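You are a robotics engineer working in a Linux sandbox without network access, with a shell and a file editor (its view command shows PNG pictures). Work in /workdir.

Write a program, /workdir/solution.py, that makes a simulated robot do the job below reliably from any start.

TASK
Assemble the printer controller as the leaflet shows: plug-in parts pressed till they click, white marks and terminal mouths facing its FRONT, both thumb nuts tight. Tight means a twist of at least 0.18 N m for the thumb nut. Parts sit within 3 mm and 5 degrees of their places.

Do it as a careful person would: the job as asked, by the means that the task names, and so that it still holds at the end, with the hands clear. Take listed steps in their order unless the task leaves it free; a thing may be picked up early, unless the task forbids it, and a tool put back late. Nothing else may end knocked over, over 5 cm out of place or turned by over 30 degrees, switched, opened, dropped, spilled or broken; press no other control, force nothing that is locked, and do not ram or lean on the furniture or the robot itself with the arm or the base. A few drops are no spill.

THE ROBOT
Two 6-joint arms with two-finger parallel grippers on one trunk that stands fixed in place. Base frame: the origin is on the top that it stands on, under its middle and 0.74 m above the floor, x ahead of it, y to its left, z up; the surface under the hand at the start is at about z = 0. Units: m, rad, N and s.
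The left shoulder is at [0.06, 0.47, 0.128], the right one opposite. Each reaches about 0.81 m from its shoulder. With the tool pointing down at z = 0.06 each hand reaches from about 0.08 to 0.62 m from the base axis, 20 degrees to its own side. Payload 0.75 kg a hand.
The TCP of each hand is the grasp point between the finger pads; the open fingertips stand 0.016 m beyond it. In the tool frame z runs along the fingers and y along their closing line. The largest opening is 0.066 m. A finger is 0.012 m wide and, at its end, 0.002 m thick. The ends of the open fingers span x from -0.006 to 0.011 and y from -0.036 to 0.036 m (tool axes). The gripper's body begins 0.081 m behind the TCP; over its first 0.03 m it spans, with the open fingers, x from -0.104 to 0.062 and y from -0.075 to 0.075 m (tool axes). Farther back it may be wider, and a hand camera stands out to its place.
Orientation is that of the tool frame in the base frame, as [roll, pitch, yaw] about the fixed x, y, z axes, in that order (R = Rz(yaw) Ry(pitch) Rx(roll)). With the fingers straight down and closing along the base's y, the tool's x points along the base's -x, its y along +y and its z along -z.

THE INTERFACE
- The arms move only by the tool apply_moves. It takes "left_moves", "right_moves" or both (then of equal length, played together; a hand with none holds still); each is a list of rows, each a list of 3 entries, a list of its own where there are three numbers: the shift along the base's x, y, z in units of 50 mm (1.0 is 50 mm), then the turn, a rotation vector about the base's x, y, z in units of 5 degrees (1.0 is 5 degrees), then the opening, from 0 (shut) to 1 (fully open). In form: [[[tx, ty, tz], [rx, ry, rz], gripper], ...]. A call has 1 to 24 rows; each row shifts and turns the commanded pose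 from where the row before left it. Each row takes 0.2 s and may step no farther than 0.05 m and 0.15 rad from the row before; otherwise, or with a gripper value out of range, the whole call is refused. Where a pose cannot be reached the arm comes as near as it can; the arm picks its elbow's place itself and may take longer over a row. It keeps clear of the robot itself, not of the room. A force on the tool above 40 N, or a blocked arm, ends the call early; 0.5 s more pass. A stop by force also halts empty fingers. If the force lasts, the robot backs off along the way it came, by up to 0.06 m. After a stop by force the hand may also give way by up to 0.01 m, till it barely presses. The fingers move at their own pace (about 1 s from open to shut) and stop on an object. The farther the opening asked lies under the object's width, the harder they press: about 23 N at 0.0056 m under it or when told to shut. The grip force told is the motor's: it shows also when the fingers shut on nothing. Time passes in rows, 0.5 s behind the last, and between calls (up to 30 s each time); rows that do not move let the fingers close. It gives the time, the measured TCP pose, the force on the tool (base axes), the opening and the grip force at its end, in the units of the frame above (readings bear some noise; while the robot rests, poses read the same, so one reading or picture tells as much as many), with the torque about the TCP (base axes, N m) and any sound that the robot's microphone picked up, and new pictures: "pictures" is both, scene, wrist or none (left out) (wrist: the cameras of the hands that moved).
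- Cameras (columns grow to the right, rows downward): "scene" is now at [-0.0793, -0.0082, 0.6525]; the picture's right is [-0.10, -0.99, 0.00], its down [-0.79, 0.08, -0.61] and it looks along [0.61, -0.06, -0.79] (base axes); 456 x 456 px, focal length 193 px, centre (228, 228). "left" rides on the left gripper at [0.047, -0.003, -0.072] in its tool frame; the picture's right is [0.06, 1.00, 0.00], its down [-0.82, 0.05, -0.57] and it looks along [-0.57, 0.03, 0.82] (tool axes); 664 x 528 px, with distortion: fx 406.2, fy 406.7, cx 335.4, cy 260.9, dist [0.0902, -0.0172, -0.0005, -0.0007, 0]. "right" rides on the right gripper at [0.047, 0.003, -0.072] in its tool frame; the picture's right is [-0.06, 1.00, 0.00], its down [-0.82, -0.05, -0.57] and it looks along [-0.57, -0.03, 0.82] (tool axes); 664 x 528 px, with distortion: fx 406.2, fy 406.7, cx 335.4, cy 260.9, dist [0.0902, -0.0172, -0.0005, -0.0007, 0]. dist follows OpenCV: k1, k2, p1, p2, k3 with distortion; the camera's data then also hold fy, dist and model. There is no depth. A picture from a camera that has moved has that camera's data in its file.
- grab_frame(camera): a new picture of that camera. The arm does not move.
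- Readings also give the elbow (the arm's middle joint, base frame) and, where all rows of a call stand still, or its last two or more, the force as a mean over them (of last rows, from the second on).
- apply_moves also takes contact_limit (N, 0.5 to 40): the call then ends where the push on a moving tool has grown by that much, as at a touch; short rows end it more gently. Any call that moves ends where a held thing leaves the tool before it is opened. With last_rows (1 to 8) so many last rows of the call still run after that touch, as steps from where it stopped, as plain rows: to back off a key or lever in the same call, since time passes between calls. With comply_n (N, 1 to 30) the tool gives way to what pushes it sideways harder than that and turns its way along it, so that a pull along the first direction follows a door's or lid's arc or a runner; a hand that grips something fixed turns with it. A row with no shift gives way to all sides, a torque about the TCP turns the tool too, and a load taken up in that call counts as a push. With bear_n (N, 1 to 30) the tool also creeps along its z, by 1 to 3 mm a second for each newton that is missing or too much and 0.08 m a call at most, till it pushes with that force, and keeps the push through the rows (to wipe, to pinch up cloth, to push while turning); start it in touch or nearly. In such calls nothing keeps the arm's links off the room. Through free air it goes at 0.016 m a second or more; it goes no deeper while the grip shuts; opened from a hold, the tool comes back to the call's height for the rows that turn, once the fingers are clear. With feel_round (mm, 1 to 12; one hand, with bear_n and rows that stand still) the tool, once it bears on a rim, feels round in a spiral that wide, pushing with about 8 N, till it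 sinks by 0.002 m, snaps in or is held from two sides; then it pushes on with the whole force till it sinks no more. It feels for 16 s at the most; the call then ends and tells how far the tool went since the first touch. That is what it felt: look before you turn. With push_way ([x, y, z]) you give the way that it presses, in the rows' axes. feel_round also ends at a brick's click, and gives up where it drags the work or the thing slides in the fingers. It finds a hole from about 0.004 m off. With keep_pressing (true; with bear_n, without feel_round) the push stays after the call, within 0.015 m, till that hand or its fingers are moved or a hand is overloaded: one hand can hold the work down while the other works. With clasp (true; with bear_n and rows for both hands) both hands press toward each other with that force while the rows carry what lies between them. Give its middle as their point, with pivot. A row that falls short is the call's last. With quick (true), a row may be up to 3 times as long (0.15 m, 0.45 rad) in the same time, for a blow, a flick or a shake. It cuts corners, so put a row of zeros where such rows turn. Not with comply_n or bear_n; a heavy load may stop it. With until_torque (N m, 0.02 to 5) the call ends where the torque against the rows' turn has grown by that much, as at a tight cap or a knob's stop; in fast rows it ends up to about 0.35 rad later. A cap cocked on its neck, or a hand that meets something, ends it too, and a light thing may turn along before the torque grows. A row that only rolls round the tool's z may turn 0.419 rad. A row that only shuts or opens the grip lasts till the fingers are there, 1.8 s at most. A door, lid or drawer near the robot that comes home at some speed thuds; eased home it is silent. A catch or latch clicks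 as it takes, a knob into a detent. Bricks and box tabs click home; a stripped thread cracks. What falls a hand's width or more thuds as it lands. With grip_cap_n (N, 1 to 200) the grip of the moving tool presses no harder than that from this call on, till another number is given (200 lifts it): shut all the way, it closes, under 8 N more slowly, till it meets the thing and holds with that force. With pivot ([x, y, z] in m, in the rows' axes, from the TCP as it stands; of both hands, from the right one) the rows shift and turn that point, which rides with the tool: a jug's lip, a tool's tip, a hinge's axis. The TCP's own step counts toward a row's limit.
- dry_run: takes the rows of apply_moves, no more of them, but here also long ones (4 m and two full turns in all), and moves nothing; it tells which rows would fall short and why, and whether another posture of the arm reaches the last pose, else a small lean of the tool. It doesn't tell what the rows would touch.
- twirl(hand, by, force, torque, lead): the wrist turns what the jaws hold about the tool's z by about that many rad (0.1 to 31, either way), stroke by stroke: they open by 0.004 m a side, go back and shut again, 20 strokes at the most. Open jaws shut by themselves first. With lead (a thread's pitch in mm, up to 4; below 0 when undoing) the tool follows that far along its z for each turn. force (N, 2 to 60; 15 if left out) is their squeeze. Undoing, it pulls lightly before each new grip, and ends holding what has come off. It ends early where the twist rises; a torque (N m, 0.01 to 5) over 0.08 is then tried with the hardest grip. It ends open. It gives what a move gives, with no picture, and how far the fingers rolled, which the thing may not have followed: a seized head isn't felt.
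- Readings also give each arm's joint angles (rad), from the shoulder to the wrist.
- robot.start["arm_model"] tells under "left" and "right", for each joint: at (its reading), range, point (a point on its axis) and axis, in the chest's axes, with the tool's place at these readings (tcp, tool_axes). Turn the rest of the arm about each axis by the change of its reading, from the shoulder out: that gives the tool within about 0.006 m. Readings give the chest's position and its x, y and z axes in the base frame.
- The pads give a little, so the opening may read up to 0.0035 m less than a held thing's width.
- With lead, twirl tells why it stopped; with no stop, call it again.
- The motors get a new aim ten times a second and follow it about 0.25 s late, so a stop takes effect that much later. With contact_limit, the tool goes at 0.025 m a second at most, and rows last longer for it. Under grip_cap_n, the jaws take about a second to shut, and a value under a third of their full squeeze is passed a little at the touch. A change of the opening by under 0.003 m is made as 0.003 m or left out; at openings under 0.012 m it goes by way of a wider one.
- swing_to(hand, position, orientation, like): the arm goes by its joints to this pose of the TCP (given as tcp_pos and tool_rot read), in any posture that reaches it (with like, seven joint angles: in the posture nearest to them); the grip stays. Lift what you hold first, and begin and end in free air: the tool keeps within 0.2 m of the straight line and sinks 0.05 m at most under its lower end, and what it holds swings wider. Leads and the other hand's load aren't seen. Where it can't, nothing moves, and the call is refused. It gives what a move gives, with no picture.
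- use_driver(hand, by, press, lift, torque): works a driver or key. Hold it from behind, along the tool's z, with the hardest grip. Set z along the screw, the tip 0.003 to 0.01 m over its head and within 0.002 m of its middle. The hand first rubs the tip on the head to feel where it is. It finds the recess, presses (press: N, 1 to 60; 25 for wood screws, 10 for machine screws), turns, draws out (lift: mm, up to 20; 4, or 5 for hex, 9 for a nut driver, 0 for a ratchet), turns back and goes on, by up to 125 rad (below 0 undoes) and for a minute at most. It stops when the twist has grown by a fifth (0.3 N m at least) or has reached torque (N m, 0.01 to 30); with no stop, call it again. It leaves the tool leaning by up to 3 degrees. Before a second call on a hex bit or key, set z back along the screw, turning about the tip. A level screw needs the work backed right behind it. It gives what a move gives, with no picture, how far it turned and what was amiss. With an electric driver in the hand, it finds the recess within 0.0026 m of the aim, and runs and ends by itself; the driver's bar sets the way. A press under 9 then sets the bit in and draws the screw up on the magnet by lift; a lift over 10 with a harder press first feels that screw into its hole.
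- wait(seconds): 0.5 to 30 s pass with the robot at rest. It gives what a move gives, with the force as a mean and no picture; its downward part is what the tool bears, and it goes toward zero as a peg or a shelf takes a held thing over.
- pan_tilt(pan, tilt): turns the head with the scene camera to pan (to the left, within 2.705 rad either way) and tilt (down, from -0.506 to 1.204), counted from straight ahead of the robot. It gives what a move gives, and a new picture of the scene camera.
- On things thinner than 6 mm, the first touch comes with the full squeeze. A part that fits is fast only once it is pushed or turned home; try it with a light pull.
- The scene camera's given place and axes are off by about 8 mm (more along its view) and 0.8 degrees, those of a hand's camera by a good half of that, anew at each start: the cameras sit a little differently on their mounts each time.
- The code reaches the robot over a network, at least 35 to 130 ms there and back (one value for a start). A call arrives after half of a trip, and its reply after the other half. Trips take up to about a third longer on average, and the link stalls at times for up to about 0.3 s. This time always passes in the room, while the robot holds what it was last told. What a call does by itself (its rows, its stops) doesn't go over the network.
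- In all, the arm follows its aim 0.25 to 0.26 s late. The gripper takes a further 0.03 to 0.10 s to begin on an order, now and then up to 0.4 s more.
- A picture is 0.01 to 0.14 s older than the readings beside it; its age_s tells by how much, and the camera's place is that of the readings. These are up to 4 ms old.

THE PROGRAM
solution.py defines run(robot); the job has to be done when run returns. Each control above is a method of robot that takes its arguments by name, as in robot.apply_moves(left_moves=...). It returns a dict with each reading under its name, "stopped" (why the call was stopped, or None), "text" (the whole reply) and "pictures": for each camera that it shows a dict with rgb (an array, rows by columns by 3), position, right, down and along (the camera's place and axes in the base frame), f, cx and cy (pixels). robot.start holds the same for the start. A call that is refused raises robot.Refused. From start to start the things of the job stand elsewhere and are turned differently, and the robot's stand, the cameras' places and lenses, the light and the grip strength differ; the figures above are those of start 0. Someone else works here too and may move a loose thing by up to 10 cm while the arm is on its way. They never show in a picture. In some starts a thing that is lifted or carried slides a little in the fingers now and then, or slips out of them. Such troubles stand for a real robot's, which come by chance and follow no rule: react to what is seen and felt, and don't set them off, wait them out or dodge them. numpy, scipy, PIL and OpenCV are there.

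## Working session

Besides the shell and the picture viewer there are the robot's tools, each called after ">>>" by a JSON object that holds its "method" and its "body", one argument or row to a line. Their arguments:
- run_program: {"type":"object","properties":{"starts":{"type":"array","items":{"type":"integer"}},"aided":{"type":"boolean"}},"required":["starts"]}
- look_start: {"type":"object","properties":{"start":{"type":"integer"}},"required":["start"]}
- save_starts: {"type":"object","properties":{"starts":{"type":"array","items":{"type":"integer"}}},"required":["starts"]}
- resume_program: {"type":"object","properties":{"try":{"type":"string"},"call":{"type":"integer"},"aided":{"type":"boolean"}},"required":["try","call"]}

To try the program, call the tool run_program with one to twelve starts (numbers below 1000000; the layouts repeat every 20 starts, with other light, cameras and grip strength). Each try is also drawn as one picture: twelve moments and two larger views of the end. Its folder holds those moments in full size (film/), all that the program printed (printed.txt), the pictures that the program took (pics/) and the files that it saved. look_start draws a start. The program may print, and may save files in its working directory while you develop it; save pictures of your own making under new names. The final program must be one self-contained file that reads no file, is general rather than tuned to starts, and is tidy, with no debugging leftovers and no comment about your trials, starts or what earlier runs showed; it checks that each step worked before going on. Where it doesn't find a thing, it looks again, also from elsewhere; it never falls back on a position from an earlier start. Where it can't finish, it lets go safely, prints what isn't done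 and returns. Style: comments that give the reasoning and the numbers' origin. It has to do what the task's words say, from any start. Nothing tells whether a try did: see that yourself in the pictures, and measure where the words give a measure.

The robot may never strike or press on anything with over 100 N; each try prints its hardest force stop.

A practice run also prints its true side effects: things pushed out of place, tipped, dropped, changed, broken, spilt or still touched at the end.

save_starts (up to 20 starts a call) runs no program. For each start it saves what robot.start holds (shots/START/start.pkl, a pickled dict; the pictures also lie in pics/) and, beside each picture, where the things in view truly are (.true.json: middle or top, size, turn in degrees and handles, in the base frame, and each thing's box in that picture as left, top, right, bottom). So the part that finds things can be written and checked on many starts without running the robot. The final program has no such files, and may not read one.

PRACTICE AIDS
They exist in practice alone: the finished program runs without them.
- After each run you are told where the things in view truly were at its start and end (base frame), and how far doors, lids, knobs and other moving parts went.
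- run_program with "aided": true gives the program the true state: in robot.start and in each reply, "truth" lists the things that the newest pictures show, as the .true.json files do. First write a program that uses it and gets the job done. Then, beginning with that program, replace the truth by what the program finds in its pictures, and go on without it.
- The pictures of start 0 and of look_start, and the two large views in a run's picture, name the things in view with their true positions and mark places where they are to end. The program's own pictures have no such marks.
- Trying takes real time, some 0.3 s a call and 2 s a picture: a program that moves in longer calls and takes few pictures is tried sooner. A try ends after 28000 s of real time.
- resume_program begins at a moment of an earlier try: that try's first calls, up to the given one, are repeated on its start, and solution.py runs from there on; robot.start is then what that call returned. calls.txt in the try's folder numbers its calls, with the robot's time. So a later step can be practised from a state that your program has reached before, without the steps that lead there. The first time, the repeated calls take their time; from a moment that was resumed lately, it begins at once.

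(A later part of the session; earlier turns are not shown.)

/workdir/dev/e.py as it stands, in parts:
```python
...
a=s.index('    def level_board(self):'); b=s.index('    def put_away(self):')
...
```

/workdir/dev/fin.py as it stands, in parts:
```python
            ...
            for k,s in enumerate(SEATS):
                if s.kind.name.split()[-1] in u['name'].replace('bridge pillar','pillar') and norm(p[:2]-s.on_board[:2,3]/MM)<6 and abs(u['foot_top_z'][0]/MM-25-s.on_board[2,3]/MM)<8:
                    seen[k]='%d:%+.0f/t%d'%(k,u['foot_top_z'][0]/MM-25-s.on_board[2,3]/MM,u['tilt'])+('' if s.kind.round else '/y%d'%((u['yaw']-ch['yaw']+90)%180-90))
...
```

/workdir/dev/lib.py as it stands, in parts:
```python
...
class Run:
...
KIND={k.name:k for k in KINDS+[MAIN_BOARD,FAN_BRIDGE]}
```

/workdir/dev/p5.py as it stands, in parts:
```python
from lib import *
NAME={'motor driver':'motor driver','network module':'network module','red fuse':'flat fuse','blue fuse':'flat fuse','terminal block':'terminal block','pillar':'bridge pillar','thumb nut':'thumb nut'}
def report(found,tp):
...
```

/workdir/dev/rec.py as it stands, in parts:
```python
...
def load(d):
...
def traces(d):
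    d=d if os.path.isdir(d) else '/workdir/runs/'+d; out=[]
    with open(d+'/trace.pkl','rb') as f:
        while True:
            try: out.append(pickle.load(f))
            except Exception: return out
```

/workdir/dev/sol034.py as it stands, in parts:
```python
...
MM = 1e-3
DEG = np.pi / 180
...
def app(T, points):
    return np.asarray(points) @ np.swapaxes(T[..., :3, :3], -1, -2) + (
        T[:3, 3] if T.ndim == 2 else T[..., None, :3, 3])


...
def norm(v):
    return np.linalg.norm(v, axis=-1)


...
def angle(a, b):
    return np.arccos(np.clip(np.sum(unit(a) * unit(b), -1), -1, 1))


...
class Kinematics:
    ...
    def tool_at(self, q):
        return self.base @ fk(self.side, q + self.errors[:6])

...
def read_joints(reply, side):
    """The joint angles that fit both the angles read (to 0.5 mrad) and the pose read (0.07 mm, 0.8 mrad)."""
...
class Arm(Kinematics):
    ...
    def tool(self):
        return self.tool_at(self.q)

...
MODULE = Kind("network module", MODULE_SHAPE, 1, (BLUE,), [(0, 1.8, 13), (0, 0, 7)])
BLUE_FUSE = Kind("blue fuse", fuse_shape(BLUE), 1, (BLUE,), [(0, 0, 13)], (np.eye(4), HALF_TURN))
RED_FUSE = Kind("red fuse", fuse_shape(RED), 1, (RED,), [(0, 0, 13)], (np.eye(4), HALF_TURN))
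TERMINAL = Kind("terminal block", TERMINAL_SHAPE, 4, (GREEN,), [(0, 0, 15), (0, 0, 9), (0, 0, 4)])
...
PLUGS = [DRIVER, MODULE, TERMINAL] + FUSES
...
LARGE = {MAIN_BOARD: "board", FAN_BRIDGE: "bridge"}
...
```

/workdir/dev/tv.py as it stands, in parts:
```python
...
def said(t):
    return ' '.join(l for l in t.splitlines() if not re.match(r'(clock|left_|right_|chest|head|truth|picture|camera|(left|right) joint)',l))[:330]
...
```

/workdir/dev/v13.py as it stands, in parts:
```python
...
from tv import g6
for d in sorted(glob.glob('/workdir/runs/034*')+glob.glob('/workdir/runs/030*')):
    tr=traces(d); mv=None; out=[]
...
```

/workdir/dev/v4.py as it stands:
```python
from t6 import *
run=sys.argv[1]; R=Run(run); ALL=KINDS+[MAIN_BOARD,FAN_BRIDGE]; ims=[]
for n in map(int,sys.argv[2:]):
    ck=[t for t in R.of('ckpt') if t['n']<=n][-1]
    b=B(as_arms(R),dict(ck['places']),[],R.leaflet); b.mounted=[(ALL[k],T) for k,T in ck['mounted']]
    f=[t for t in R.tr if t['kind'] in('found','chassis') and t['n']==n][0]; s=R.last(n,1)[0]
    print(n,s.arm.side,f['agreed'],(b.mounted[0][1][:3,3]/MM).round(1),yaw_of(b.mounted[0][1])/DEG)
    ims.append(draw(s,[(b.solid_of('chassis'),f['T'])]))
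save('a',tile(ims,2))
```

```bash
cd /workdir/dev; cat > v14.py <<'E'
from lib import *
NAME={'blue fuse':'flat fuse','red fuse':'flat fuse','pillar':'bridge pillar'}
for d in sorted(glob.glob('/workdir/runs/034*')+glob.glob('/workdir/runs/030*')):
    R=Run(d); mv=None; prev=None; tot=0
    for t in R.tr:
        if t['kind']=='move': mv=t; prev=None
        if t['kind']=='state' and t['what']=='hover': prev=None; mv=None
        if t['kind']=='held' and mv:
            kind=KIND[mv['name']]; r=R.L[t['n']]; a=R.arms[mv['side']]; tool=a.tool_at(read_joints(r,mv['side']))
            if kind in LARGE: continue
            mid=app(tool@t['T'],kind.middle)
            c=[np.array(u['centre']) for u in r.get('truth',[]) if u['name']==NAME.get(kind.name,kind.name)]
            c=min(c,key=lambda u:norm(u-mid),default=None)
            if c is None or norm(c-mid)>.025: prev=None; continue
            est=app(t['T'],kind.middle); err=c-mid
            if prev is not None:
                tot+=1
                de=(est-prev[0])/MM; dt=de+tool[:3,:3].T@(err-prev[1])/MM
                if max(norm(de[[0,2]]),norm(dt[[0,2]]))>2.4: print(d[14:].replace('_start',':'),t['n'],kind.name[:6],'est',de[[0,2]].round(1),'true',dt.round(1),'g',(-tool[2,:3]).round(1),'turn %.0f near %.2f a %.2f'%(t['turn']/DEG,t['near'],t['agreed']))
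            prev=est,err
    print(d[14:],tot)
E
python v14.py > /tmp/o.txt; wc -l /tmp/o.txt; head -70 /tmp/o.txt
```

```text
82 /tmp/o.txt
030:20 253 motor  est [ 0.1 -0.1] true [ 2.5 -0.3 -0.2] g [ 0. -0.  1.] turn 0 near 0.60 a 0.81
030:20 394 motor  est [0.1 2.4] true [-1.  -0.2  3.3] g [-0.3 -0.   1. ] turn 0 near 0.47 a 0.79
030:20 941 red fu est [-1.6  5. ] true [ 2.9 -1.7  3.2] g [ 0. -0.  1.] turn 6 near 0.49 a 0.90
030:20 1018 blue f est [1.2 0.4] true [ 3.   2.2 -0.3] g [0.8 0.  0.6] turn 0 near 0.47 a 0.82
030:20 1217 termin est [ 0.4 -0. ] true [ 2.4 -1.1 -1.2] g [ 0.8 -0.   0.6] turn 0 near 0.31 a 0.73
030:20 1330 termin est [0.6 1.3] true [ 2.5 -1.6  2. ] g [ 0. -0.  1.] turn 0 near 0.42 a 0.76
030_start20 52
030:23 213 motor  est [-0.2  3. ] true [-0.1  0.2  0.2] g [-0.3 -0.   1. ] turn 0 near 0.55 a 0.81
030:23 842 termin est [-0.5  2.9] true [-1.7 -1.4  1.7] g [ 0. -0.  1.] turn 0 near 0.63 a 0.81
030:23 924 termin est [2.4 2. ] true [ 2.5 -0.9  2.7] g [ 0.8 -0.   0.6] turn 0 near 0.37 a 0.47
030:23 1263 thumb  est [0. 0.] true [ 2.6 -2.5 -1.2] g [-0. -0.  1.] turn 0 near 0.39 a 0.62
030_start23 43
030_start24 35
030:27 381 motor  est [-0.1  0.4] true [ 2.8  3.4 -0.7] g [ 0.1 -0.   1. ] turn 0 near 0.35 a 0.79
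030:27 441 motor  est [ 0.  -0.3] true [ 3.6 -2.2  0.3] g [0. 0. 1.] turn 0 near 0.57 a 0.95
030_start27 43
030:29 524 red fu est [0. 0.] true [-3.7 -0.4 -0.1] g [-0.7  0.   0.7] turn 0 near 0.49 a 0.28
030:29 625 blue f est [ 0.1 -0. ] true [ 1.4 -2.   2.2] g [-0.6 -0.   0.8] turn 0 near 0.72 a 0.82
030:29 750 termin est [-0.1  0.3] true [ 1.6 -3.   2.8] g [-0.6 -0.   0.8] turn 0 near 0.64 a 0.83
030:29 826 termin est [0.2 0.1] true [-2.4 -1.8 -0.1] g [-0. -0.  1.] turn 0 near 0.59 a 0.65
030_start29 40
030_start31 0
030:32 176 motor  est [ 0.2 -0.4] true [-2.7  3.2 -0.5] g [-0.3  0.   1. ] turn 0 near 0.53 a 0.80
030:32 264 motor  est [-0.1  0.1] true [-2.5  0.7 -0.2] g [ 0.1 -0.   1. ] turn 0 near 0.65 a 0.87
030:32 305 motor  est [ 0. -0.] true [-6.9  2.  -0.7] g [ 0. -0.  1.] turn 0 near 0.63 a 0.88
030:32 351 motor  est [ 0.1 -0.3] true [2.8 6.4 0.1] g [ 0. -0.  1.] turn 0 near 0.54 a 0.86
030:32 389 red fu est [-0.1  0.1] true [-4.7 -3.9  0.9] g [ 0.1 -0.   1. ] turn 0 near 0.65 a 0.65
030:32 462 red fu est [1.4 0.3] true [4.9 0.8 2.2] g [0.1 0.  1. ] turn 0 near 0.41 a 0.45
030:32 824 termin est [2.  0.8] true [ 5.2  0.5 -1.7] g [0.8 0.  0.6] turn 0 near 0.47 a 0.56
030:32 1005 termin est [-0.5 -0.1] true [ 4.   3.5 -3.5] g [0.8 0.  0.6] turn 0 near 0.62 a 0.54
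030_start32 35
030:34 172 motor  est [-0.1  0.3] true [ 2.9 -1.5 -0.4] g [-0.1  0.   1. ] turn 0 near 0.65 a 0.91
030:34 585 blue f est [-1.4  3.4] true [-0.1  0.1 -0.3] g [-0.6 -0.   0.8] turn 6 near 0.54 a 0.35
030_start34 60
030_start35 42
030:39 494 red fu est [0.  0.2] true [-2.6 -1.   1. ] g [0.  0.1 1. ] turn 0 near 0.51 a 0.58
030_start39 41
034_start33 39
034:36 301 motor  est [-0.1  0.3] true [3.9 0.6 0.6] g [-0.3  0.   1. ] turn 0 near 0.53 a 0.79
034:36 779 termin est [2.4 0.8] true [ 5.4  1.2 -1.5] g [0.8 0.  0.6] turn 0 near 0.39 a 0.62
034:36 1172 pillar est [-0.8  0.9] true [-2.   2.5  1.5] g [ 0.1 -0.2  1. ] turn 0 near 0.37 a 0.85
034_start36 42
034:38 233 motor  est [ 0.1 -0. ] true [-2.5  0.4  0.5] g [ 0. -0.  1.] turn 0 near 0.64 a 0.77
034:38 381 motor  est [-0. -0.] true [-2.9 -0.3 -0.3] g [ 0.1 -0.   1. ] turn 0 near 0.71 a 0.78
034:38 429 motor  est [-0.1 -0.5] true [ 0.9  5.1 -3. ] g [ 0.8 -0.   0.6] turn 0 near 0.53 a 0.73
034:38 458 motor  est [-0.1  0.2] true [-3.1  0.4  0.9] g [-0. -0.  1.] turn 0 near 0.72 a 0.86
034:38 513 red fu est [0.1 0.1] true [ 3.3 -2.7  1.7] g [-0.6 -0.   0.8] turn 0 near 0.56 a 0.66
034:38 551 red fu est [-0.7 -1.5] true [-1.9 -0.4  2.1] g [-0.7 -0.   0.7] turn 0 near 0.47 a 0.76
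034:38 628 red fu est [ 2.5 -2.1] true [4.  0.5 5.2] g [-0.6  0.   0.8] turn 0 near 0.39 a 0.64
034:38 774 blue f est [2.8 0.2] true [2.8 3.8 1.9] g [-0.7 -0.   0.7] turn 18 near 0.46 a 0.87
034:38 946 blue f est [ 1.1 -2.5] true [ 0.4 -0.2 -0.3] g [-0.5  0.   0.9] turn 0 near 0.39 a 0.62
034:38 1021 blue f est [-1.6  2.6] true [1.4 0.3 0.6] g [0.8 0.  0.6] turn 0 near 0.62 a 0.64
034:38 1247 termin est [-0.1 -0.1] true [ 4.3  0.6 -0.8] g [0.8 0.  0.6] turn 0 near 0.42 a 0.26
034:38 1428 termin est [-0.  0.] true [ 2.6  0.3 -3.4] g [ 0.8 -0.   0.6] turn 0 near 0.58 a 0.33
034:38 1454 termin est [0.  2.6] true [-2.2  3.   2.7] g [-0. -0.  1.] turn 0 near 0.53 a 0.74
034_start38 45
034:40 283 motor  est [-0.2  0.5] true [3.8 1.7 0.8] g [ 0. -0.  1.] turn 0 near 0.64 a 0.77
034:40 484 motor  est [-0.1  0.5] true [ 2.8 -2.7 -0.5] g [ 0.1 -0.   1. ] turn 0 near 0.65 a 0.89
034:40 621 red fu est [-0. -0.] true [ 3.3 -1.2  1.5] g [ 0. -0.  1.] turn 0 near 0.72 a 0.62
034:40 824 blue f est [-0.2  2.5] true [2.6 1.6 0.8] g [0.8 0.  0.6] turn 0 near 0.42 a 0.32
034_start40 54
034:43 1602 thumb  est [ 0.2 -0. ] true [-2.7 -0.2 -2.1] g [-0.7 -0.2  0.7] turn 0 near 0.43 a 0.24
034_start43 46
034:47 183 motor  est [0.7 3.5] true [1.5 3.6 2. ] g [0.3 0.  1. ] turn 0 near 0.62 a 0.81
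034:47 196 motor  est [0.8 1.1] true [-4.1 -0.3  3.9] g [ 0. -0.  1.] turn 0 near 0.60 a 0.90
034:47 234 motor  est [0.2 2.8] true [ 2.6 -1.3  3.3] g [ 0. -0.  1.] turn 0 near 0.54 a 0.96
034:47 644 motor  est [-0.   0.3] true [ 3.8  2.2 -0.7] g [0. 0. 1.] turn 0 near 0.60 a 0.83
034:47 703 motor  est [0.4 0.2] true [ 2.8 -3.2  0.3] g [-0. -0.  1.] turn 0 near 0.71 a 0.94
034:47 902 networ est [ 0.1 -0.2] true [ 2.5  1.2 -0.2] g [-0.1  0.   1. ] turn 0 near 0.69 a 0.76
034_start47 27
```

```bash
cd /workdir/dev; ALL=1 python tv.py 034_start38 530 1000 | grep "level\|found\|trouble" | cut -c1-120; python v4.py 034_start38 573 580 781 797 950 966 >/dev/null; cat v4.py | grep save; python - <<'E'
from lib import *
import re,collections
from tv import said
C=collections.Counter()
for d in sorted(glob.glob('/workdir/runs/034*')):
    for t in traces(d):
        if t['kind']=='state' and t['what']=='borne' and 'first touch' in t['text']: C[re.sub(r'[-\d.]+','#',said(t['text']))[55:200]]+=1
for k,v in C.most_common(): print(v,k)
E
```

```text
580 trouble the chassis is not where it was
588 level ('tilt', np.float64(3.7163)) ('agreed', np.float64(0.3013))
592 found [-11.6 -5.2 0.1 | -0 -0 -4] a 0.74 n 7627 
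797 trouble the chassis is not where it was
804 level ('tilt', np.float64(0.2047)) ('agreed', np.float64(0.7942))
808 found [-1.6 -0.0 0.3 | -0 -0 0] a 0.76 n 8085 
905 trouble the blue fuse is not in its seat
909 level ('tilt', np.float64(0.0428)) ('agreed', np.float64(0.7812))
913 found [-0.1 -0.2 0.2 | -0 -0 0] a 0.70 n 7974 
966 trouble the chassis is not where it was
974 level ('tilt', np.float64(0.2094)) ('agreed', np.float64(0.7895))
978 found [-3.8 -1.6 0.5 | -0 -0 -1] a 0.75 n 8034 
save('a',tile(ims,2))
42 
11 opped in row # (right hand): it sank and bears again, or is held from two sides; the commanded pose is now the measured one
5 ops so far: #, the hardest at # N stopped in row # (right hand): it sank and bears again, or is held from two sides; the commanded pose is now th
3 pped in row # (left hand): it sank and bears again, or is held from two sides; the commanded pose is now the measured one
2 ard: snap stopped in row # (right hand): it sank and bears again, or is held from two sides; the commanded pose is now the measured one
2 ps so far: #, the hardest at # N
1 ard: snap stops so far: #, the hardest at # N stopped in row # (right hand): it sank and bears again, or is held from two sides; the commanded po
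1 ops so far: #, the hardest at # N
1 ps so far: #, the hardest at # N stopped in row # (left hand): it sank and bears again, or is held from two sides; the commanded pose is now the 
```

View /workdir/pics/a.png

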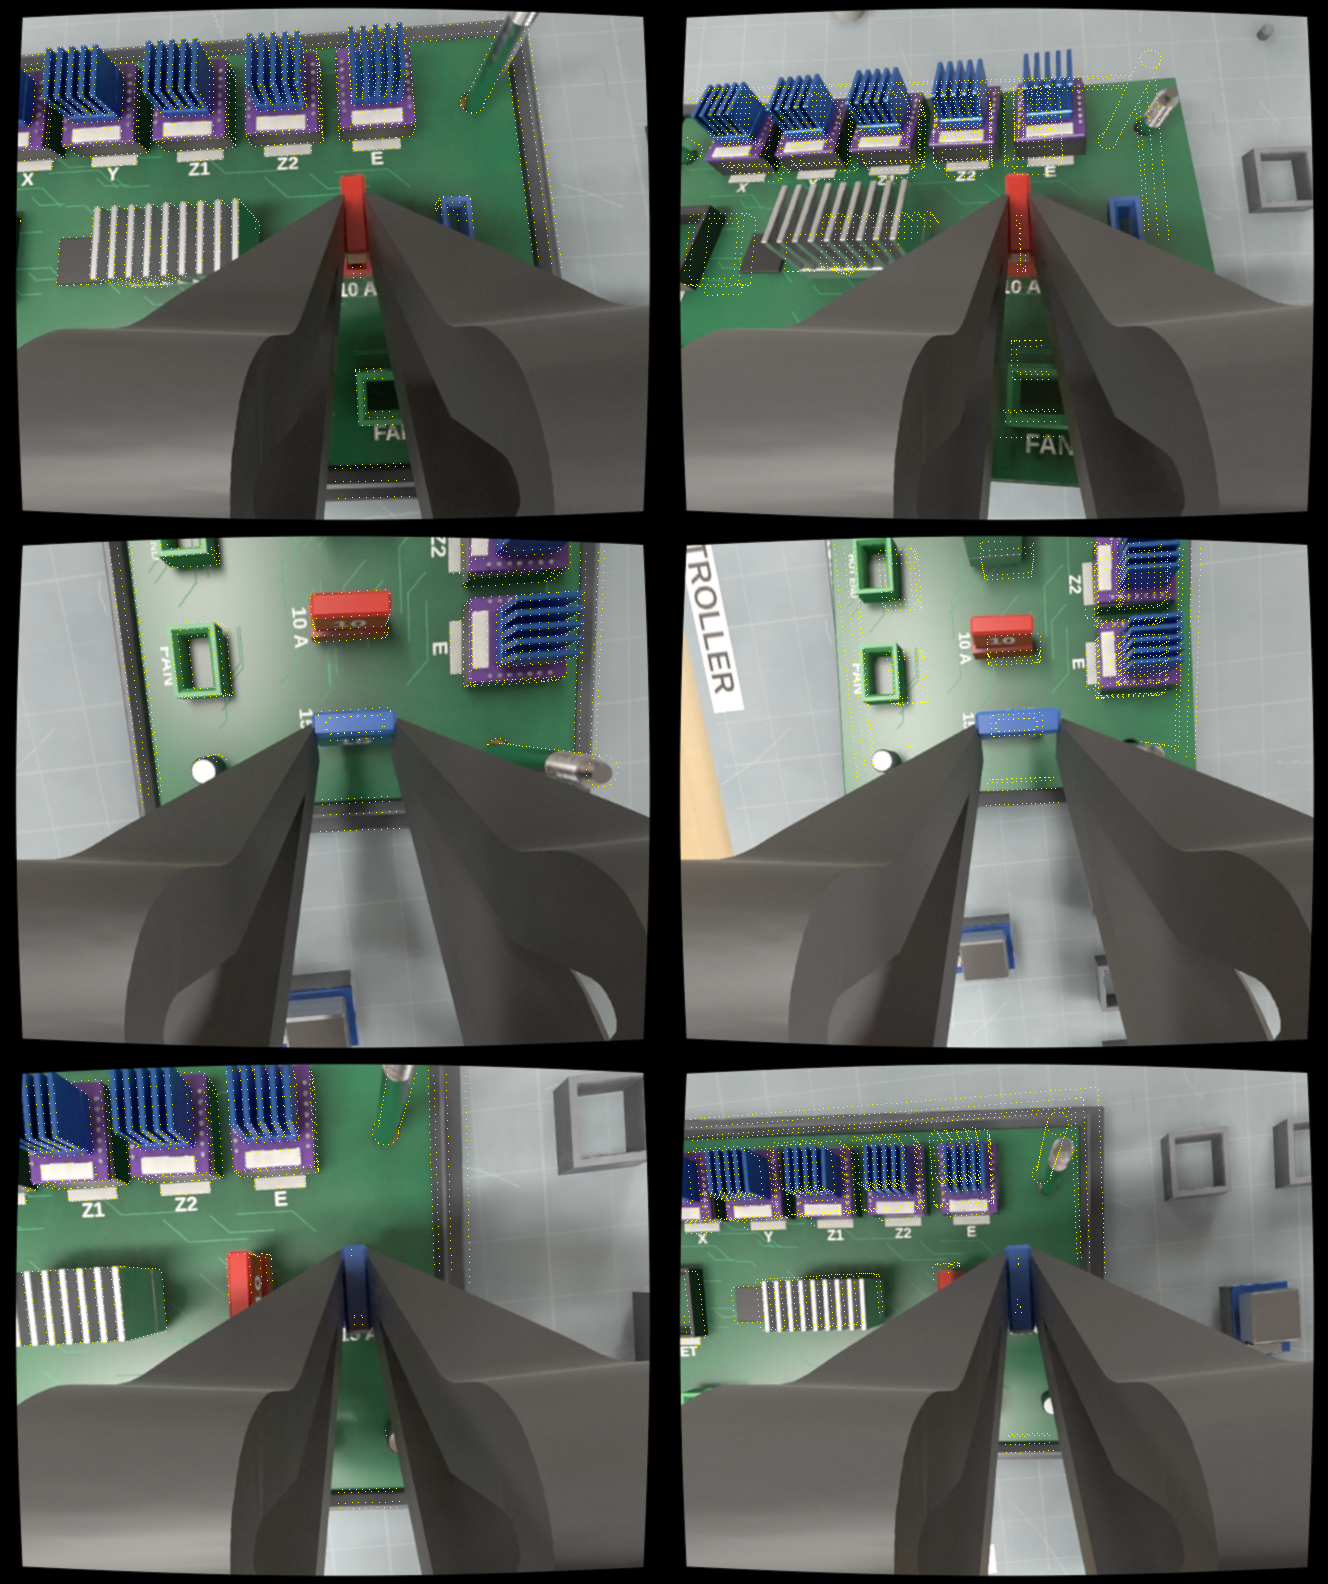

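```bash
cd /workdir/dev; cat > v15.py <<'E'
from lib import *
from tv import said
rows=[]
for d in sorted(glob.glob('/workdir/runs/034*')+glob.glob('/workdir/runs/030*')):
    tr=[t for t in traces(d) if t['kind'] in('move','state','result','trouble','seat','held')]; L=load(d); mv=None
    for i,t in enumerate(tr):
        if t['kind']=='move': mv=t
        if t['kind']=='state' and t['what']=='borne' and tr[i-1].get('what')=='borne' and KIND[mv['name']] in PLUGS:
            a,b=tr[i-1]['T'][:3,3]/MM,t['T'][:3,3]/MM; nx=[]
            for u in tr[i+1:]:
                if u['kind']=='state' and u['what'] in('pressed','rocked'):
                    if not nx or 'snap' in u['text']: nx.append('P%.1f%s'%(u['T'][2,3]/MM,'S'*('snap' in u['text'])))
                elif u['kind']=='held': nx.append('again'); 
                elif u['kind']=='trouble': nx.append('T:'+u['text'][4:20]); break
                elif u['kind']=='result': nx.append('R%.1f/%.0f'%(u['T'][2,3]/MM,u['colour'])); break
                elif u.get('what')=='hover': break
            rows.append((mv['name'][:5],'%s %d L%d  %.1f>%.1f drop %.1f side %.1f end %.1f t%.0f %s%s %s'%(d[16:].replace('_start',':'),t['n'],angle((mv['end']@mv['grasp'])[:3,2],-Z)/DEG,a[2],b[2],a[2]-b[2],norm((a-b)[:2]),norm(b[:2]),L[t['n']]['clock']-L[t['n']-1]['clock'],'stop' if t['stopped'] else '',' S'*('snap' in t['text']),' '.join(dict.fromkeys(nx)))))
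for r in sorted(rows): print(*r)
E
python v15.py
```

```text
blue  0:20 1028 L52  5.7>1.9 drop 3.7 side 0.6 end 1.9 t13 stop S R0.6/23
blue  0:23 552 L44  6.1>2.1 drop 3.9 side 1.2 end 0.1 t17  R2.7/77
blue  0:24 511 L52  5.2>1.7 drop 3.5 side 1.6 end 0.5 t17  R3.6/42
blue  0:27 595 L52  4.8>2.0 drop 2.8 side 3.3 end 3.5 t17  R2.9/69
blue  0:29 636 L37  5.7>0.8 drop 5.0 side 1.3 end 3.9 t17 stop S R0.4/39
blue  0:32 578 L52  5.6>2.8 drop 2.9 side 1.3 end 2.0 t17  R2.6/24
blue  0:34 703 L44  5.1>0.1 drop 5.0 side 0.4 end 1.9 t14 stop S R-0.2/12
blue  0:35 590 L52  5.5>3.1 drop 2.3 side 2.8 end 1.1 t17  R3.2/56
blue  0:39 747 L52  4.5>0.6 drop 3.9 side 0.8 end 1.1 t17  R2.7/46
blue  4:33 578 L52  5.3>2.3 drop 3.0 side 2.5 end 1.2 t13 stop R1.4/20
blue  4:36 639 L37  5.6>2.6 drop 3.0 side 0.5 end 0.9 t17  R3.0/54
blue  4:38 1042 L52  5.1>2.9 drop 2.2 side 1.4 end 3.1 t17  R2.9/64
blue  4:38 794 L45  6.7>5.2 drop 1.5 side 1.5 end 3.8 t17  again T:chassis is not w
blue  4:38 894 L37  6.2>4.0 drop 2.3 side 2.6 end 4.0 t17  R2.1/-46
blue  4:38 963 L29  6.1>5.1 drop 1.0 side 0.3 end 0.8 t17  again T:chassis is not w
blue  4:40 832 L52  6.4>4.3 drop 2.1 side 1.7 end 1.8 t17  R3.1/34
blue  4:43 581 L37  4.9>2.4 drop 2.5 side 2.4 end 2.6 t17  R2.4/63
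blue  4:47 851 L52  5.4>2.9 drop 2.5 side 1.8 end 1.9 t17  R2.9/71
blue  4:51 1159 L52  5.3>2.1 drop 3.2 side 1.1 end 0.5 t17  R0.1/-25
blue  4:51 768 L45  10.9>3.5 drop 7.4 side 9.7 end 10.4 t8 stop again
blue  4:59 650 L52  5.1>1.9 drop 3.2 side 0.4 end 1.6 t17  R1.6/11
motor 0:20 216 L7  4.4>2.3 drop 2.1 side 1.2 end 0.4 t13 stop P-1.9S R0.2/379
motor 0:20 312 L14  5.3>2.7 drop 2.5 side 1.3 end 2.7 t17  P-0.8S R0.1/370
motor 0:20 402 L15  5.3>3.0 drop 2.2 side 0.8 end 2.4 t16 stop P-0.6S R1.2/305
motor 0:20 447 L7  6.1>4.9 drop 1.2 side 1.2 end 1.6 t17  again T:chassis is not w
motor 0:20 533 L7  4.4>2.8 drop 1.6 side 1.4 end 0.5 t17  P-1.7S R0.1/366
motor 0:23 179 L14  4.1>2.7 drop 1.4 side 0.6 end 1.7 t7 stop P-2.9S R0.1/268
motor 0:23 232 L14  4.3>0.6 drop 3.7 side 1.1 end 0.6 t9 stop S R0.5/377
motor 0:23 282 L7  5.3>3.3 drop 2.0 side 1.1 end 1.6 t17  P-3.0S R1.5/291
motor 0:23 333 L7  4.3>2.4 drop 2.0 side 0.8 end 1.5 t17  P-2.5S R-0.1/337
motor 0:23 382 L0  4.3>0.3 drop 4.0 side 0.4 end 1.1 t7 stop S R0.9/377
motor 0:24 193 L14  4.7>1.8 drop 2.8 side 0.3 end 1.6 t17  P-1.4S R0.2/342
motor 0:24 247 L15  4.4>2.4 drop 2.0 side 0.5 end 1.0 t8 stop P-1.7S R0.1/344
motor 0:24 337 L7  4.4>2.7 drop 1.8 side 0.6 end 2.3 t9 stop P-1.3S R0.3/340
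motor 0:24 376 L0  4.1>0.1 drop 4.0 side 0.4 end 0.6 t6 stop S R1.2/385
motor 0:27 191 L14  4.8>3.4 drop 1.4 side 0.7 end 1.2 t7 stop P-0.2S R-0.2/284
motor 0:27 243 L14  4.5>0.6 drop 3.9 side 1.8 end 2.4 t13 stop S R1.0/341
motor 0:27 349 L7  4.3>2.4 drop 1.9 side 1.1 end 2.4 t17  P-2.2S R-0.1/342
motor 0:29 165 L14  4.3>2.9 drop 1.4 side 0.4 end 0.2 t8 stop P-1.1S R-0.2/340
motor 0:29 215 L14  4.5>2.0 drop 2.5 side 2.0 end 0.9 t17  P-1.0S R1.3/295
motor 0:29 272 L14  5.3>2.4 drop 2.9 side 3.0 end 1.5 t16 stop P-1.7S R-0.2/353
motor 0:29 368 L7  3.9>-0.3 drop 4.2 side 1.9 end 2.1 t12 stop S R0.0/336
motor 0:29 462 L0  5.0>2.5 drop 2.4 side 0.3 end 1.4 t9 stop P-0.6S R-0.2/373
motor 0:32 277 L7  4.4>0.4 drop 4.1 side 0.6 end 1.7 t15 stop S R0.4/341
motor 0:32 359 L0  3.9>1.5 drop 2.4 side 0.7 end 0.7 t15 stop P-1.7S R0.0/390
motor 0:34 206 L0  4.6>2.1 drop 2.6 side 0.9 end 0.7 t17  P-1.0S R0.2/343
motor 0:34 264 L14  4.4>2.4 drop 2.0 side 0.4 end 0.6 t17  P-1.7S R0.1/344
motor 0:34 313 L14  4.0>1.8 drop 2.2 side 1.1 end 1.2 t17  P-1.6S R0.0/341
motor 0:34 359 L7  4.5>2.7 drop 1.8 side 0.2 end 0.2 t10 stop P-1.2S R0.1/342
motor 0:34 432 L0  5.3>2.9 drop 2.4 side 0.9 end 0.8 t17  P-0.9S R0.5/371
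motor 0:35 190 L15  4.3>2.1 drop 2.2 side 0.9 end 1.6 t17  P-2.6S R0.0/339
motor 0:35 345 L14  4.0>2.6 drop 1.4 side 0.9 end 1.4 t6 stop P-2.1S R1.2/322
motor 0:35 403 L15  4.0>0.7 drop 3.3 side 1.1 end 0.3 t10 stop S R0.5/324
motor 0:39 288 L14  4.0>1.9 drop 2.0 side 1.4 end 0.7 t17  P-0.4S R0.9/345
motor 0:39 419 L0  4.2>1.7 drop 2.5 side 1.0 end 1.0 t17  P-3.4S R0.4/363
motor 4:33 191 L0  4.4>2.2 drop 2.2 side 0.4 end 1.1 t17  P-2.2S R-0.1/342
motor 4:33 253 L0  4.0>2.2 drop 1.7 side 0.8 end 0.1 t17  P-1.2S R1.2/230
motor 4:36 208 L14  4.0>1.8 drop 2.2 side 1.2 end 0.9 t17  P-3.9S R-0.5/332
motor 4:36 254 L14  4.7>2.9 drop 1.8 side 2.2 end 2.3 t17  P-1.3S R-0.2/355
motor 4:36 336 L7  4.4>2.9 drop 1.6 side 0.9 end 1.2 t11 stop P-2.3S R0.0/385
motor 4:36 378 L0  5.0>0.9 drop 4.1 side 1.7 end 1.7 t9 stop S R1.1/305
motor 4:36 471 L0  4.3>0.8 drop 3.5 side 0.9 end 1.1 t17  P-2.7S R-0.1/356
motor 4:38 300 L15  5.5>2.5 drop 3.1 side 3.0 end 1.9 t17  P-0.9S R1.2/312
motor 4:38 344 L15  4.4>1.9 drop 2.5 side 1.5 end 1.7 t17  P-0.9S R0.1/279
motor 4:38 395 L7  4.8>2.0 drop 2.8 side 1.2 end 1.3 t17  P-0.9S R-0.0/348
motor 4:38 475 L0  5.6>2.3 drop 3.3 side 1.5 end 1.3 t15 stop P-1.0S R0.3/258
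motor 4:40 229 L7  5.5>1.7 drop 3.7 side 5.6 end 1.4 t17  P-1.8S R0.1/381
motor 4:40 389 L15  3.8>0.6 drop 3.3 side 2.6 end 2.4 t17  P-1.4S T:chassis is not w
motor 4:40 446 L15  4.5>2.2 drop 2.3 side 0.8 end 2.0 t16 stop P-1.0S R-0.4/352
motor 4:43 298 L7  3.9>2.1 drop 1.9 side 0.6 end 2.2 t17 stop P-1.6S R-0.1/387
motor 4:43 389 L0  5.1>2.7 drop 2.3 side 1.4 end 2.2 t12 stop P-1.3 P-2.4S R1.6/296
motor 4:47 431 L14  4.6>4.4 drop 0.2 side 0.2 end 1.5 t9 stop again T:chassis is not w
motor 4:47 519 L14  3.9>2.1 drop 1.8 side 0.4 end 2.2 t7 stop P-1.4S R0.4/166
motor 4:47 561 L14  3.8>1.9 drop 1.9 side 1.4 end 2.0 t9 stop P-1.8S R-0.1/361
motor 4:47 722 L0  5.2>3.7 drop 1.5 side 0.8 end 1.6 t7 stop P-0.6S R0.1/320
motor 4:51 213 L15  5.5>1.9 drop 3.5 side 1.5 end 1.9 t13 stop P-1.4S R0.2/322
motor 4:51 375 L7  4.4>2.4 drop 2.0 side 1.8 end 1.3 t17  P-2.3S R-0.5/313
motor 4:51 505 L14  4.3>2.3 drop 2.0 side 0.5 end 0.5 t17  P-1.9S R-0.0/355
motor 4:51 579 L7  4.4>2.1 drop 2.3 side 1.0 end 2.1 t17  P-1.9S R0.2/99
motor 4:54 232 L15  4.5>2.8 drop 1.8 side 0.7 end 1.3 t17  P-1.7S R-0.1/354
motor 4:54 276 L14  4.6>2.6 drop 2.0 side 1.8 end 2.4 t17  P-1.6S R0.0/322
motor 4:54 333 L7  3.8>0.6 drop 3.2 side 0.1 end 2.4 t5 stop S R1.0/379
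motor 4:54 414 L0  5.2>3.5 drop 1.8 side 1.6 end 0.9 t17  P-1.5S R0.1/395
motor 4:59 239 L15  4.1>1.7 drop 2.4 side 1.5 end 2.4 t17  P-1.5S R0.6/353
motor 4:59 357 L7  4.1>1.6 drop 2.5 side 3.9 end 1.9 t17  P-1.5S R0.3/207
motor 4:59 454 L0  4.3>1.8 drop 2.5 side 0.7 end 1.0 t17  P-1.7S R-0.0/385
netwo 0:20 1076 L15  5.2>3.2 drop 2.1 side 0.9 end 2.1 t17  P-0.6S R0.2/84
netwo 0:23 621 L14  4.9>2.8 drop 2.1 side 1.0 end 1.5 t17  P-1.9S R-0.1/87
netwo 0:24 589 L14  5.4>3.4 drop 1.9 side 0.6 end 0.9 t17  P-0.7S R0.1/53
netwo 0:29 685 L14  4.9>3.5 drop 1.5 side 0.7 end 2.4 t7 stop P-0.7S R0.7/90
netwo 0:32 662 L7  5.1>3.1 drop 1.9 side 0.1 end 0.7 t17  P-1.4S R0.2/98
netwo 0:34 776 L0  4.6>3.3 drop 1.3 side 2.0 end 2.0 t17  P-1.6S R0.2/92
netwo 0:35 663 L0  4.5>3.0 drop 1.5 side 1.9 end 2.1 t17  P-1.4S R0.0/108
netwo 0:39 819 L14  6.7>2.9 drop 3.8 side 2.5 end 0.9 t17  P-0.5S R0.5/108
netwo 4:33 675 L7  5.3>3.0 drop 2.2 side 1.2 end 1.8 t17  P-1.4S R0.2/161
netwo 4:36 707 L14  4.2>2.1 drop 2.0 side 0.4 end 0.7 t17  P0.3 P-0.3S R-0.8/121
netwo 4:38 1115 L15  4.6>2.6 drop 2.0 side 1.2 end 1.0 t17  P-0.4S R0.5/112
netwo 4:40 899 L15  6.9>5.4 drop 1.5 side 1.1 end 2.8 t6 stop again
netwo 4:40 924 L15  6.3>4.4 drop 1.9 side 1.6 end 1.8 t17  again T:chassis is not w
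netwo 4:40 990 L0  4.7>2.5 drop 2.2 side 0.7 end 1.3 t17  P-2.6S R-0.1/113
netwo 4:43 642 L15  4.8>2.7 drop 2.1 side 0.4 end 2.4 t17  P-0.6S R-0.2/121
netwo 4:54 685 L0  4.5>3.2 drop 1.3 side 1.5 end 1.9 t17  P-1.7S R-0.5/50
netwo 4:59 761 L7  4.5>2.3 drop 2.2 side 1.7 end 1.7 t17  P-2.0S R0.2/98
red f 0:20 592 L37  6.3>-3.2 drop 9.5 side 4.3 end 2.5 t12 stop again
red f 0:24 468 L52  5.0>0.2 drop 4.8 side 0.7 end 0.8 t6 stop S R-0.9/52
red f 0:27 550 L52  4.5>-0.2 drop 4.7 side 0.7 end 1.3 t14 stop S R0.9/35
red f 0:29 531 L45  6.4>3.6 drop 2.8 side 2.9 end 2.0 t17  T:chassis is not w
red f 0:32 501 L45  5.4>3.2 drop 2.2 side 1.8 end 2.9 t17  R4.0/76
red f 0:34 519 L52  5.7>2.9 drop 2.8 side 1.5 end 2.3 t17  R2.4/61
red f 0:35 483 L45  4.7>2.3 drop 2.4 side 1.8 end 2.5 t17  R3.2/69
red f 0:39 698 L45  6.1>1.5 drop 4.6 side 1.0 end 2.1 t9 stop S R-0.7/55
red f 4:33 448 L37  4.6>1.3 drop 3.3 side 2.3 end 4.2 t17  R2.7/70
red f 4:38 566 L44  9.4>2.0 drop 7.3 side 4.6 end 13.9 t6 stop again
red f 4:38 577 L44  8.6>5.5 drop 3.1 side 3.6 end 3.6 t17  again T:chassis is not w
red f 4:38 644 L37  11.8>4.2 drop 7.6 side 3.7 end 7.1 t6 stop again
red f 4:38 666 L37  11.3>9.2 drop 2.1 side 2.1 end 2.6 t17  again
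red f 4:38 692 L37  5.5>3.8 drop 1.7 side 1.3 end 1.8 t17  R3.6/33
red f 4:40 713 L37  5.1>1.5 drop 3.6 side 2.4 end 2.1 t17  T:chassis is not w
red f 4:43 474 L52  5.2>2.3 drop 2.9 side 2.6 end 1.9 t17  R2.7/68
red f 4:47 798 L52  5.0>0.8 drop 4.2 side 0.3 end 2.5 t10 stop S R-0.1/5
red f 4:54 491 L44  4.4>1.8 drop 2.6 side 0.8 end 2.3 t17  R3.5/73
red f 4:59 546 L44  4.8>0.0 drop 4.8 side 2.7 end 4.7 t17  again
termi 0:20 1402 L0  5.9>0.9 drop 4.9 side 3.7 end 1.1 t7 stop P-1.0S R0.5/111
termi 0:23 857 L0  5.3>0.4 drop 4.9 side 3.2 end 0.9 t5 stop P-2.2S R0.7/95
termi 0:39 1171 L37  6.2>2.0 drop 4.2 side 1.7 end 0.5 t17  R0.8/112
termi 4:33 849 L7  6.2>1.2 drop 5.0 side 2.6 end 0.7 t5 stop P-0.8S R0.4/111
```

```bash
cd /workdir/dev; sed -n 284,294p ../src/m_job.py; cat > v16.py <<'E'
"v16.py run from to: sends in detail"
from lib import *
from tv import said
L=load(sys.argv[1]); q0=None
for t in traces(sys.argv[1]):
    if not int(sys.argv[2])<=t['n']<=int(sys.argv[3]): continue
    if t['kind']=='send':
        r=L[t['n']]; s=t['side']
        print(t['n'],'dq',None if q0 is None else ((t['q']-q0)*1000).round().astype(int),'lead',((t['aim']-t['q'])*1000).round().astype(int),'F',np.round(r[s+'_wrist_force']).astype(int),'p',(np.array(r[s+'_tcp_pos'])/MM).round(1),said(t['reply'])[:40]); q0=t['q']
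    if t['kind']=='settle': print('    miss',(t['miss'][:3]/MM).round(1))
    if t['kind']=='blocked': print('    BLOCKED',(t['owed']/MM).round(1))
E
python v16.py 034_start38 551 564;  python v16.py 030_start27 960 973
```

```text
        """Press a plug till it snaps home; at most 25 N are needed, and the robot stops at 40 N.

        One that is cocked jams, so it is rocked in small steps to take it through the upright.
        """
        move = self.move
        arm = move.arm
        if arm.snaps or angle(arm.tool[:3, 2], -Z) > PRESSING_LEAN + 3 * DEG:
            return
        self.presses += 1
        arm.bear(28, rows=12)
        self.note("pressed")  #dev
551 dq None lead [0 0 2 1 2 2] F [1 5 2] p [340.9 -44.1  63.4] 
    miss [ 1.7 -0.1  0.6]
552 dq [0 0 0 0 0 0] lead [-4  0 -2  0  0  2] F [-1  0  1] p [340.9 -44.1  63.4] 
    miss [ 1.7 -0.1  0.6]
553 dq [ 0  0 -1  1  0 -2] lead [-4  0 -3 -1 -1  4] F [-2 -2  0] p [340.9 -44.   63.4] 
    miss [ 1.7 -0.3  0.6]
554 dq [ 0  0 -1  2  0  2] lead [-4 -1 -4 -3 -2  1] F [-2 -3  0] p [340.9 -44.   63.3] 
    miss [ 1.8 -0.2  0.7]
555 dq [ 0  0  0  0 -1 -2] lead [-3 -1 -5 -2 -1  2] F [-3 -4  0] p [341.  -44.   63.3] 
    miss [ 1.6 -0.3  0.7]
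556 dq [ 0  0  0  1  0 -2] lead [-3 -1 -4 -3 -2  4] F [-4 -6  0] p [341.  -44.   63.3] 
    miss [ 1.6 -0.3  0.7]
557 dq [-1  0  0 -1  0  5] lead [-3 -1 -4  0 -2 -3] F [-2  0  0] p [341.6 -44.2  63.7] 
    miss [ 1.  -0.2  0.3]
558 dq [ 0  0  1 -2 -1  0] lead [-3 -1 -5  1 -1 -1] F [-3 -1 -1] p [341.8 -44.2  63.8] 
    miss [ 0.8 -0.2  0.2]
559 dq [-1  0  0  0  0  0] lead [-1 -1 -4  0  0 -1] F [-2 -1  0] p [342.  -44.2  63.9] 
    miss [ 0.5  0.  -1.8]
560 dq [-10   1  -1  -2  -1   0] lead [ 8 10 -3  2 -1 -1] F [-4 -6  3] p [346.7 -46.5  63.6] 
    miss [-4.2  2.4 -1.6]
561 dq [ 0  1  0 -5 -6  3] lead [ 7  9 -2  7  4 -5] F [0 0 3] p [346.8 -45.2  63.3] 
    miss [-4.3  1.  -1.4]
562 dq [ 0  0  1 -2  0 -5] lead [6 9 5 5 2 3] F [1 1 4] p [346.8 -45.3  63.3] 
    miss [-4.4  1.1 -1.4]
    BLOCKED [-9.6  3.2 -2.3]
563 dq [-14   1  -2   0  -5  -7] lead [14 -1  2  0  5  7] F [-1  2  1] p [352.9 -48.   63.2] 
564 dq [  0   4   1 -16   4  18] lead [24 16 10 15 -2  9] F [ 0 -2  9] p [354.6 -48.6  63.3] 
960 dq None lead [  21  128 -228  -16 -150 1010] F [ -5 -11   0] p [271.1 -23.1  93.4] 
961 dq [   1  140 -286   37  -82  983] lead [ 20 -12  58 -53 -68  27] F [ -8 -14  -3] p [302.2  52.  111. ] 
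962 dq [ 0  1 -1  0  1  1] lead [ 2  3  5 -1 -2  2] F [ -6 -13  -2] p [302.3  52.1 110.9] 
963 dq [  16   24  132  -38 -176    5] lead [  4  -3  31  -9 -18   5] F [2 2 4] p [302.1  53.9  59.1] 
    miss [-1.2 -2.6 -0.9]
964 dq [ 1  0 13 -5 -7 -2] lead [  1 -13  -4   3  11   4] F [ 5  6 -1] p [301.6  51.8  54.8] 
    miss [-0.8 -0.3  3.5]
965 dq [ 0 -1  4 -1  0 -1] lead [  1 -14   0   1   3   3] F [ 7 11  0] p [301.2  50.9  54. ] 
    miss [-0.2  0.6  4.4]
966 dq [0 0 2 0 0 0] lead [  1 -14  -1   1   2   3] F [ 6 12 -1] p [300.8  50.6  53.6] 
    miss [0.2 1.  4.7]
    BLOCKED [0.1 2.3 9.5]
967 dq [  2  -1   7  -2 -10  -2] lead [-2  1 -7  2 10  2] F [4 6 3] p [300.2  51.2  52.2] 
968 dq [ 0  0  0 -1  0  0] lead [-2  0 -6  3 11  2] F [3 5 3] p [300.2  51.3  52. ] 
    miss [ 0.9 -0.1  3.9]
969 dq [ 1  0  2 -3 -5  2] lead [ -4 -14  -8   6  11   1] F [ 6 10  1] p [300.6  51.7  51.6] 
    miss [ 0.4 -0.5  4.3]
970 dq [ 0 -1  1  0  0  0] lead [ -3 -14  -5   2   4   2] F [ 7 15  0] p [300.5  51.6  51.7] 
    miss [ 0.5 -0.3  4.2]
971 dq [0 0 0 0 1 0] lead [ -3 -14  -4   2   3   3] F [ 5 12 -2] p [300.3  51.5  51.8] 
    miss [ 0.7 -0.3  4.1]
972 dq [-2 -3  3  5  1  0] lead [ -1 -11  -7  -3   2   3] F [ 8 16 -1] p [300.1  50.8  52.6] 
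    miss [1.  0.3 3.3]
    BLOCKED [ 1.6 -0.2  8.6]
973 dq [  0  -1  10   1 -15   0] lead [  0   1 -10  -1  15   0] F [4 9 2] p [300.2  51.2  50.4] 
```

```bash
cd /workdir/dev; python tv.py 034_start43 1270 1480 | cut -c1-150 | grep -v "twist\|blocked"; python v16.py 034_start43 1366 1382
```

```text
1271 held [-0.2 -0.2 0.1 | -0 0 0] a 0.58 n 165 w 24.1 near 0.49
1278 held [-0.1 -0.1 0.0 | -0 0 0] a 0.57 n 164 w 24.1 near 0.51
1278 hover [0.1 0.1 14.3 | 0 0 0] 
1281 borne [-0.1 0.8 5.3 | 0 -0 -0] 
1285 stroke 2.1 [0.6 0.1 0. ] 4 [ 0.7  0.4  0.1 -0.5]
1311 result [-0.4 1.0 4.2 | -1 1 0] a 0.72 col 0
1311 move thumb nut left final cost 0.3 tilt 1 lean 1/0 w 25.7 gap 3.5 tip [-2  0  3] y [0 1 0] z [ 0.  0. -1.]
1316 before [-0.1 -0.3 0.2 | 0 0 0] a 0.64 n 257 
1322 gripped 24.8 of 25.7 [ 0.5 -0.   0.4]
1326 stroke 2.1 [ 0.6 -0.2  0. ] 4 [ 0.6  0.7  0.5 -0.3]
1351 stroke 3.9 [ 0.9 -0.1  0. ] 4 [-0.5 -0.4 -0.1  0.1]
1373 stroke 9.5 [0.6 0.3 0. ] 9 [ 0.5  0.7  0.8  0.6  0.3 -0.1 -0.3 -0.3 -0. ]
1382 trouble the fingers missed the thumb nut
1398 result [-0.2 0.2 3.7 | -1 0 0] a 0.66 col 0
1398 move thumb nut left final cost 0.3 tilt 1 lean 1/0 w 25.7 gap 3.5 tip [-2  0  3] y [0 1 0] z [ 0.  0. -1.]
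1404 before [-0.2 -0.1 -0.1 | 0 -0 -0] a 0.63 n 259 
1412 gripped 24.1 of 25.7 [-0.   0.  -0.7]
1414 stroke 0.6 [0.3 0.2 0. ] 2 [ 0.1 -0.6]
1424 trouble the fingers missed the thumb nut
1436 result [-0.2 -0.3 3.7 | -1 -0 0] a 0.73 col 0
1436 move thumb nut left final cost 0.3 tilt 1 lean 1/0 w 25.7 gap 3.5 tip [-3  0  3] y [0 1 0] z [ 0.  0. -1.]
1441 before [0.0 0.1 0.0 | 0 -0 0] a 0.71 n 260 
1447 gripped 24.5 of 25.7 [ 0.8 -0.  -1.2]
1451 stroke 1.9 [ 0.4 -0.1  0. ] 4 [ 0.5  0.4  0.1 -0.3]
1457 trouble the fingers missed the thumb nut
1469 result [-0.6 -0.5 2.8 | -1 1 -0] a 0.73 col 0
1469 move thumb nut left final cost 0.3 tilt 2 lean 2/0 w 25.7 gap 3.5 tip [-2  0  3] y [0 1 0] z [ 0.  0. -1.]
1474 before [0.6 0.1 -0.1 | -0 0 0] a 0.71 n 260 
1366 dq None lead [ -1  24 -12   3  15   2] F [ 1 -3 13] p [392.8  93.3  85.3] 
1367 dq [  2  -6  11  -5 -12 699] lead [ -4  30 -23   9  28   3] F [ 2 -3 15] p [392.8  93.5  84.8] 
1368 dq [  7  -4   8 -18  -9 714] lead [-11  33 -30  27  37 -12] F [-3  2  9] p [392.8  93.7  84.3] 
1369 dq [  5   6 -10 -12  11 698] lead [-16  27 -21  39  26 -10] F [-8 10  7] p [393.   93.7  84.1] 
1370 dq [  3  12 -20  -6  22 709] lead [-19  15  -1  44   4 -19] F [-6  7  7] p [393.2  93.7  83.9] 
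1371 dq [ -2  10 -16   6  18 690] lead [-16   6  15  39 -14  -9] F [-7  8  6] p [393.4  93.5  83.8] 
1372 dq [ -3  10 -16   8  17 699] lead [-13  -4  31  31 -31  -8] F [-7  9  7] p [393.4  93.3  83.6] 
1373 dq [ -8  -1   3  18  -5 691] lead [ -5  -3  28  13 -27  -2] F [ 2 -4 11] p [393.4  93.   83.4] 
1374 dq [ 0  3  9  5 -9 -2] lead [ -5  -5  18   8 -18   0] F [1 0 5] p [393.4  94.1  79.3] 
    miss [ 0.  -1.1  6. ]
1375 dq [ 0  0  1 -1 -1  0] lead [ -3 -16   3   2  -1  -1] F [ 6 -6  3] p [393.3  94.1  79.2] 
    miss [ 0.2 -1.2  6.1]
1376 dq [ 0  0 -1 -1  4  3] lead [ -2 -16   4   1  -7  -4] F [ 3 -2  0] p [392.7  94.3  79.5] 
    miss [ 0.8 -1.4  5.8]
1377 dq [-1  0  0  1 -2 -2] lead [ -1 -15   1   0  -2  -1] F [ 1 -2 -2] p [392.6  93.9  79.6] 
    miss [ 0.9 -0.9  5.7]
    BLOCKED [ 1.5 -2.  10.3]
1378 dq [ 0  0  0 -2  0  2] lead [ 0  0  0  2  0 -2] F [-5  8  5] p [392.2  93.8  79.4] 
1379 dq [  -45    -5    22    -6   -20 -5582] lead [ 45   5 -22   8  20 -12] F [-12   8   0] p [373.1  79.4  75.4] 
    miss [20.4 14.8  9.8]
1380 dq [ 2  1 -3  0  4  2] lead [ 25 -20  -2  13  -1   6] F [-4 -8 -2] p [373.7  79.9  76. ] 
    miss [19.8 14.3  9.2]
    BLOCKED [11.6  8.3  5. ]
1381 dq [ 0 -1  1  0 -1 -5] lead [ 0  1 -1  0  1  5] F [-1 -9  5] p [373.7  80.   76. ] 
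1382 dq [42  0  0  8  0 -2] lead [-42   1  -2  -8   1   7] F [-2  2  1] p [391.1  94.8  75.9] 
```

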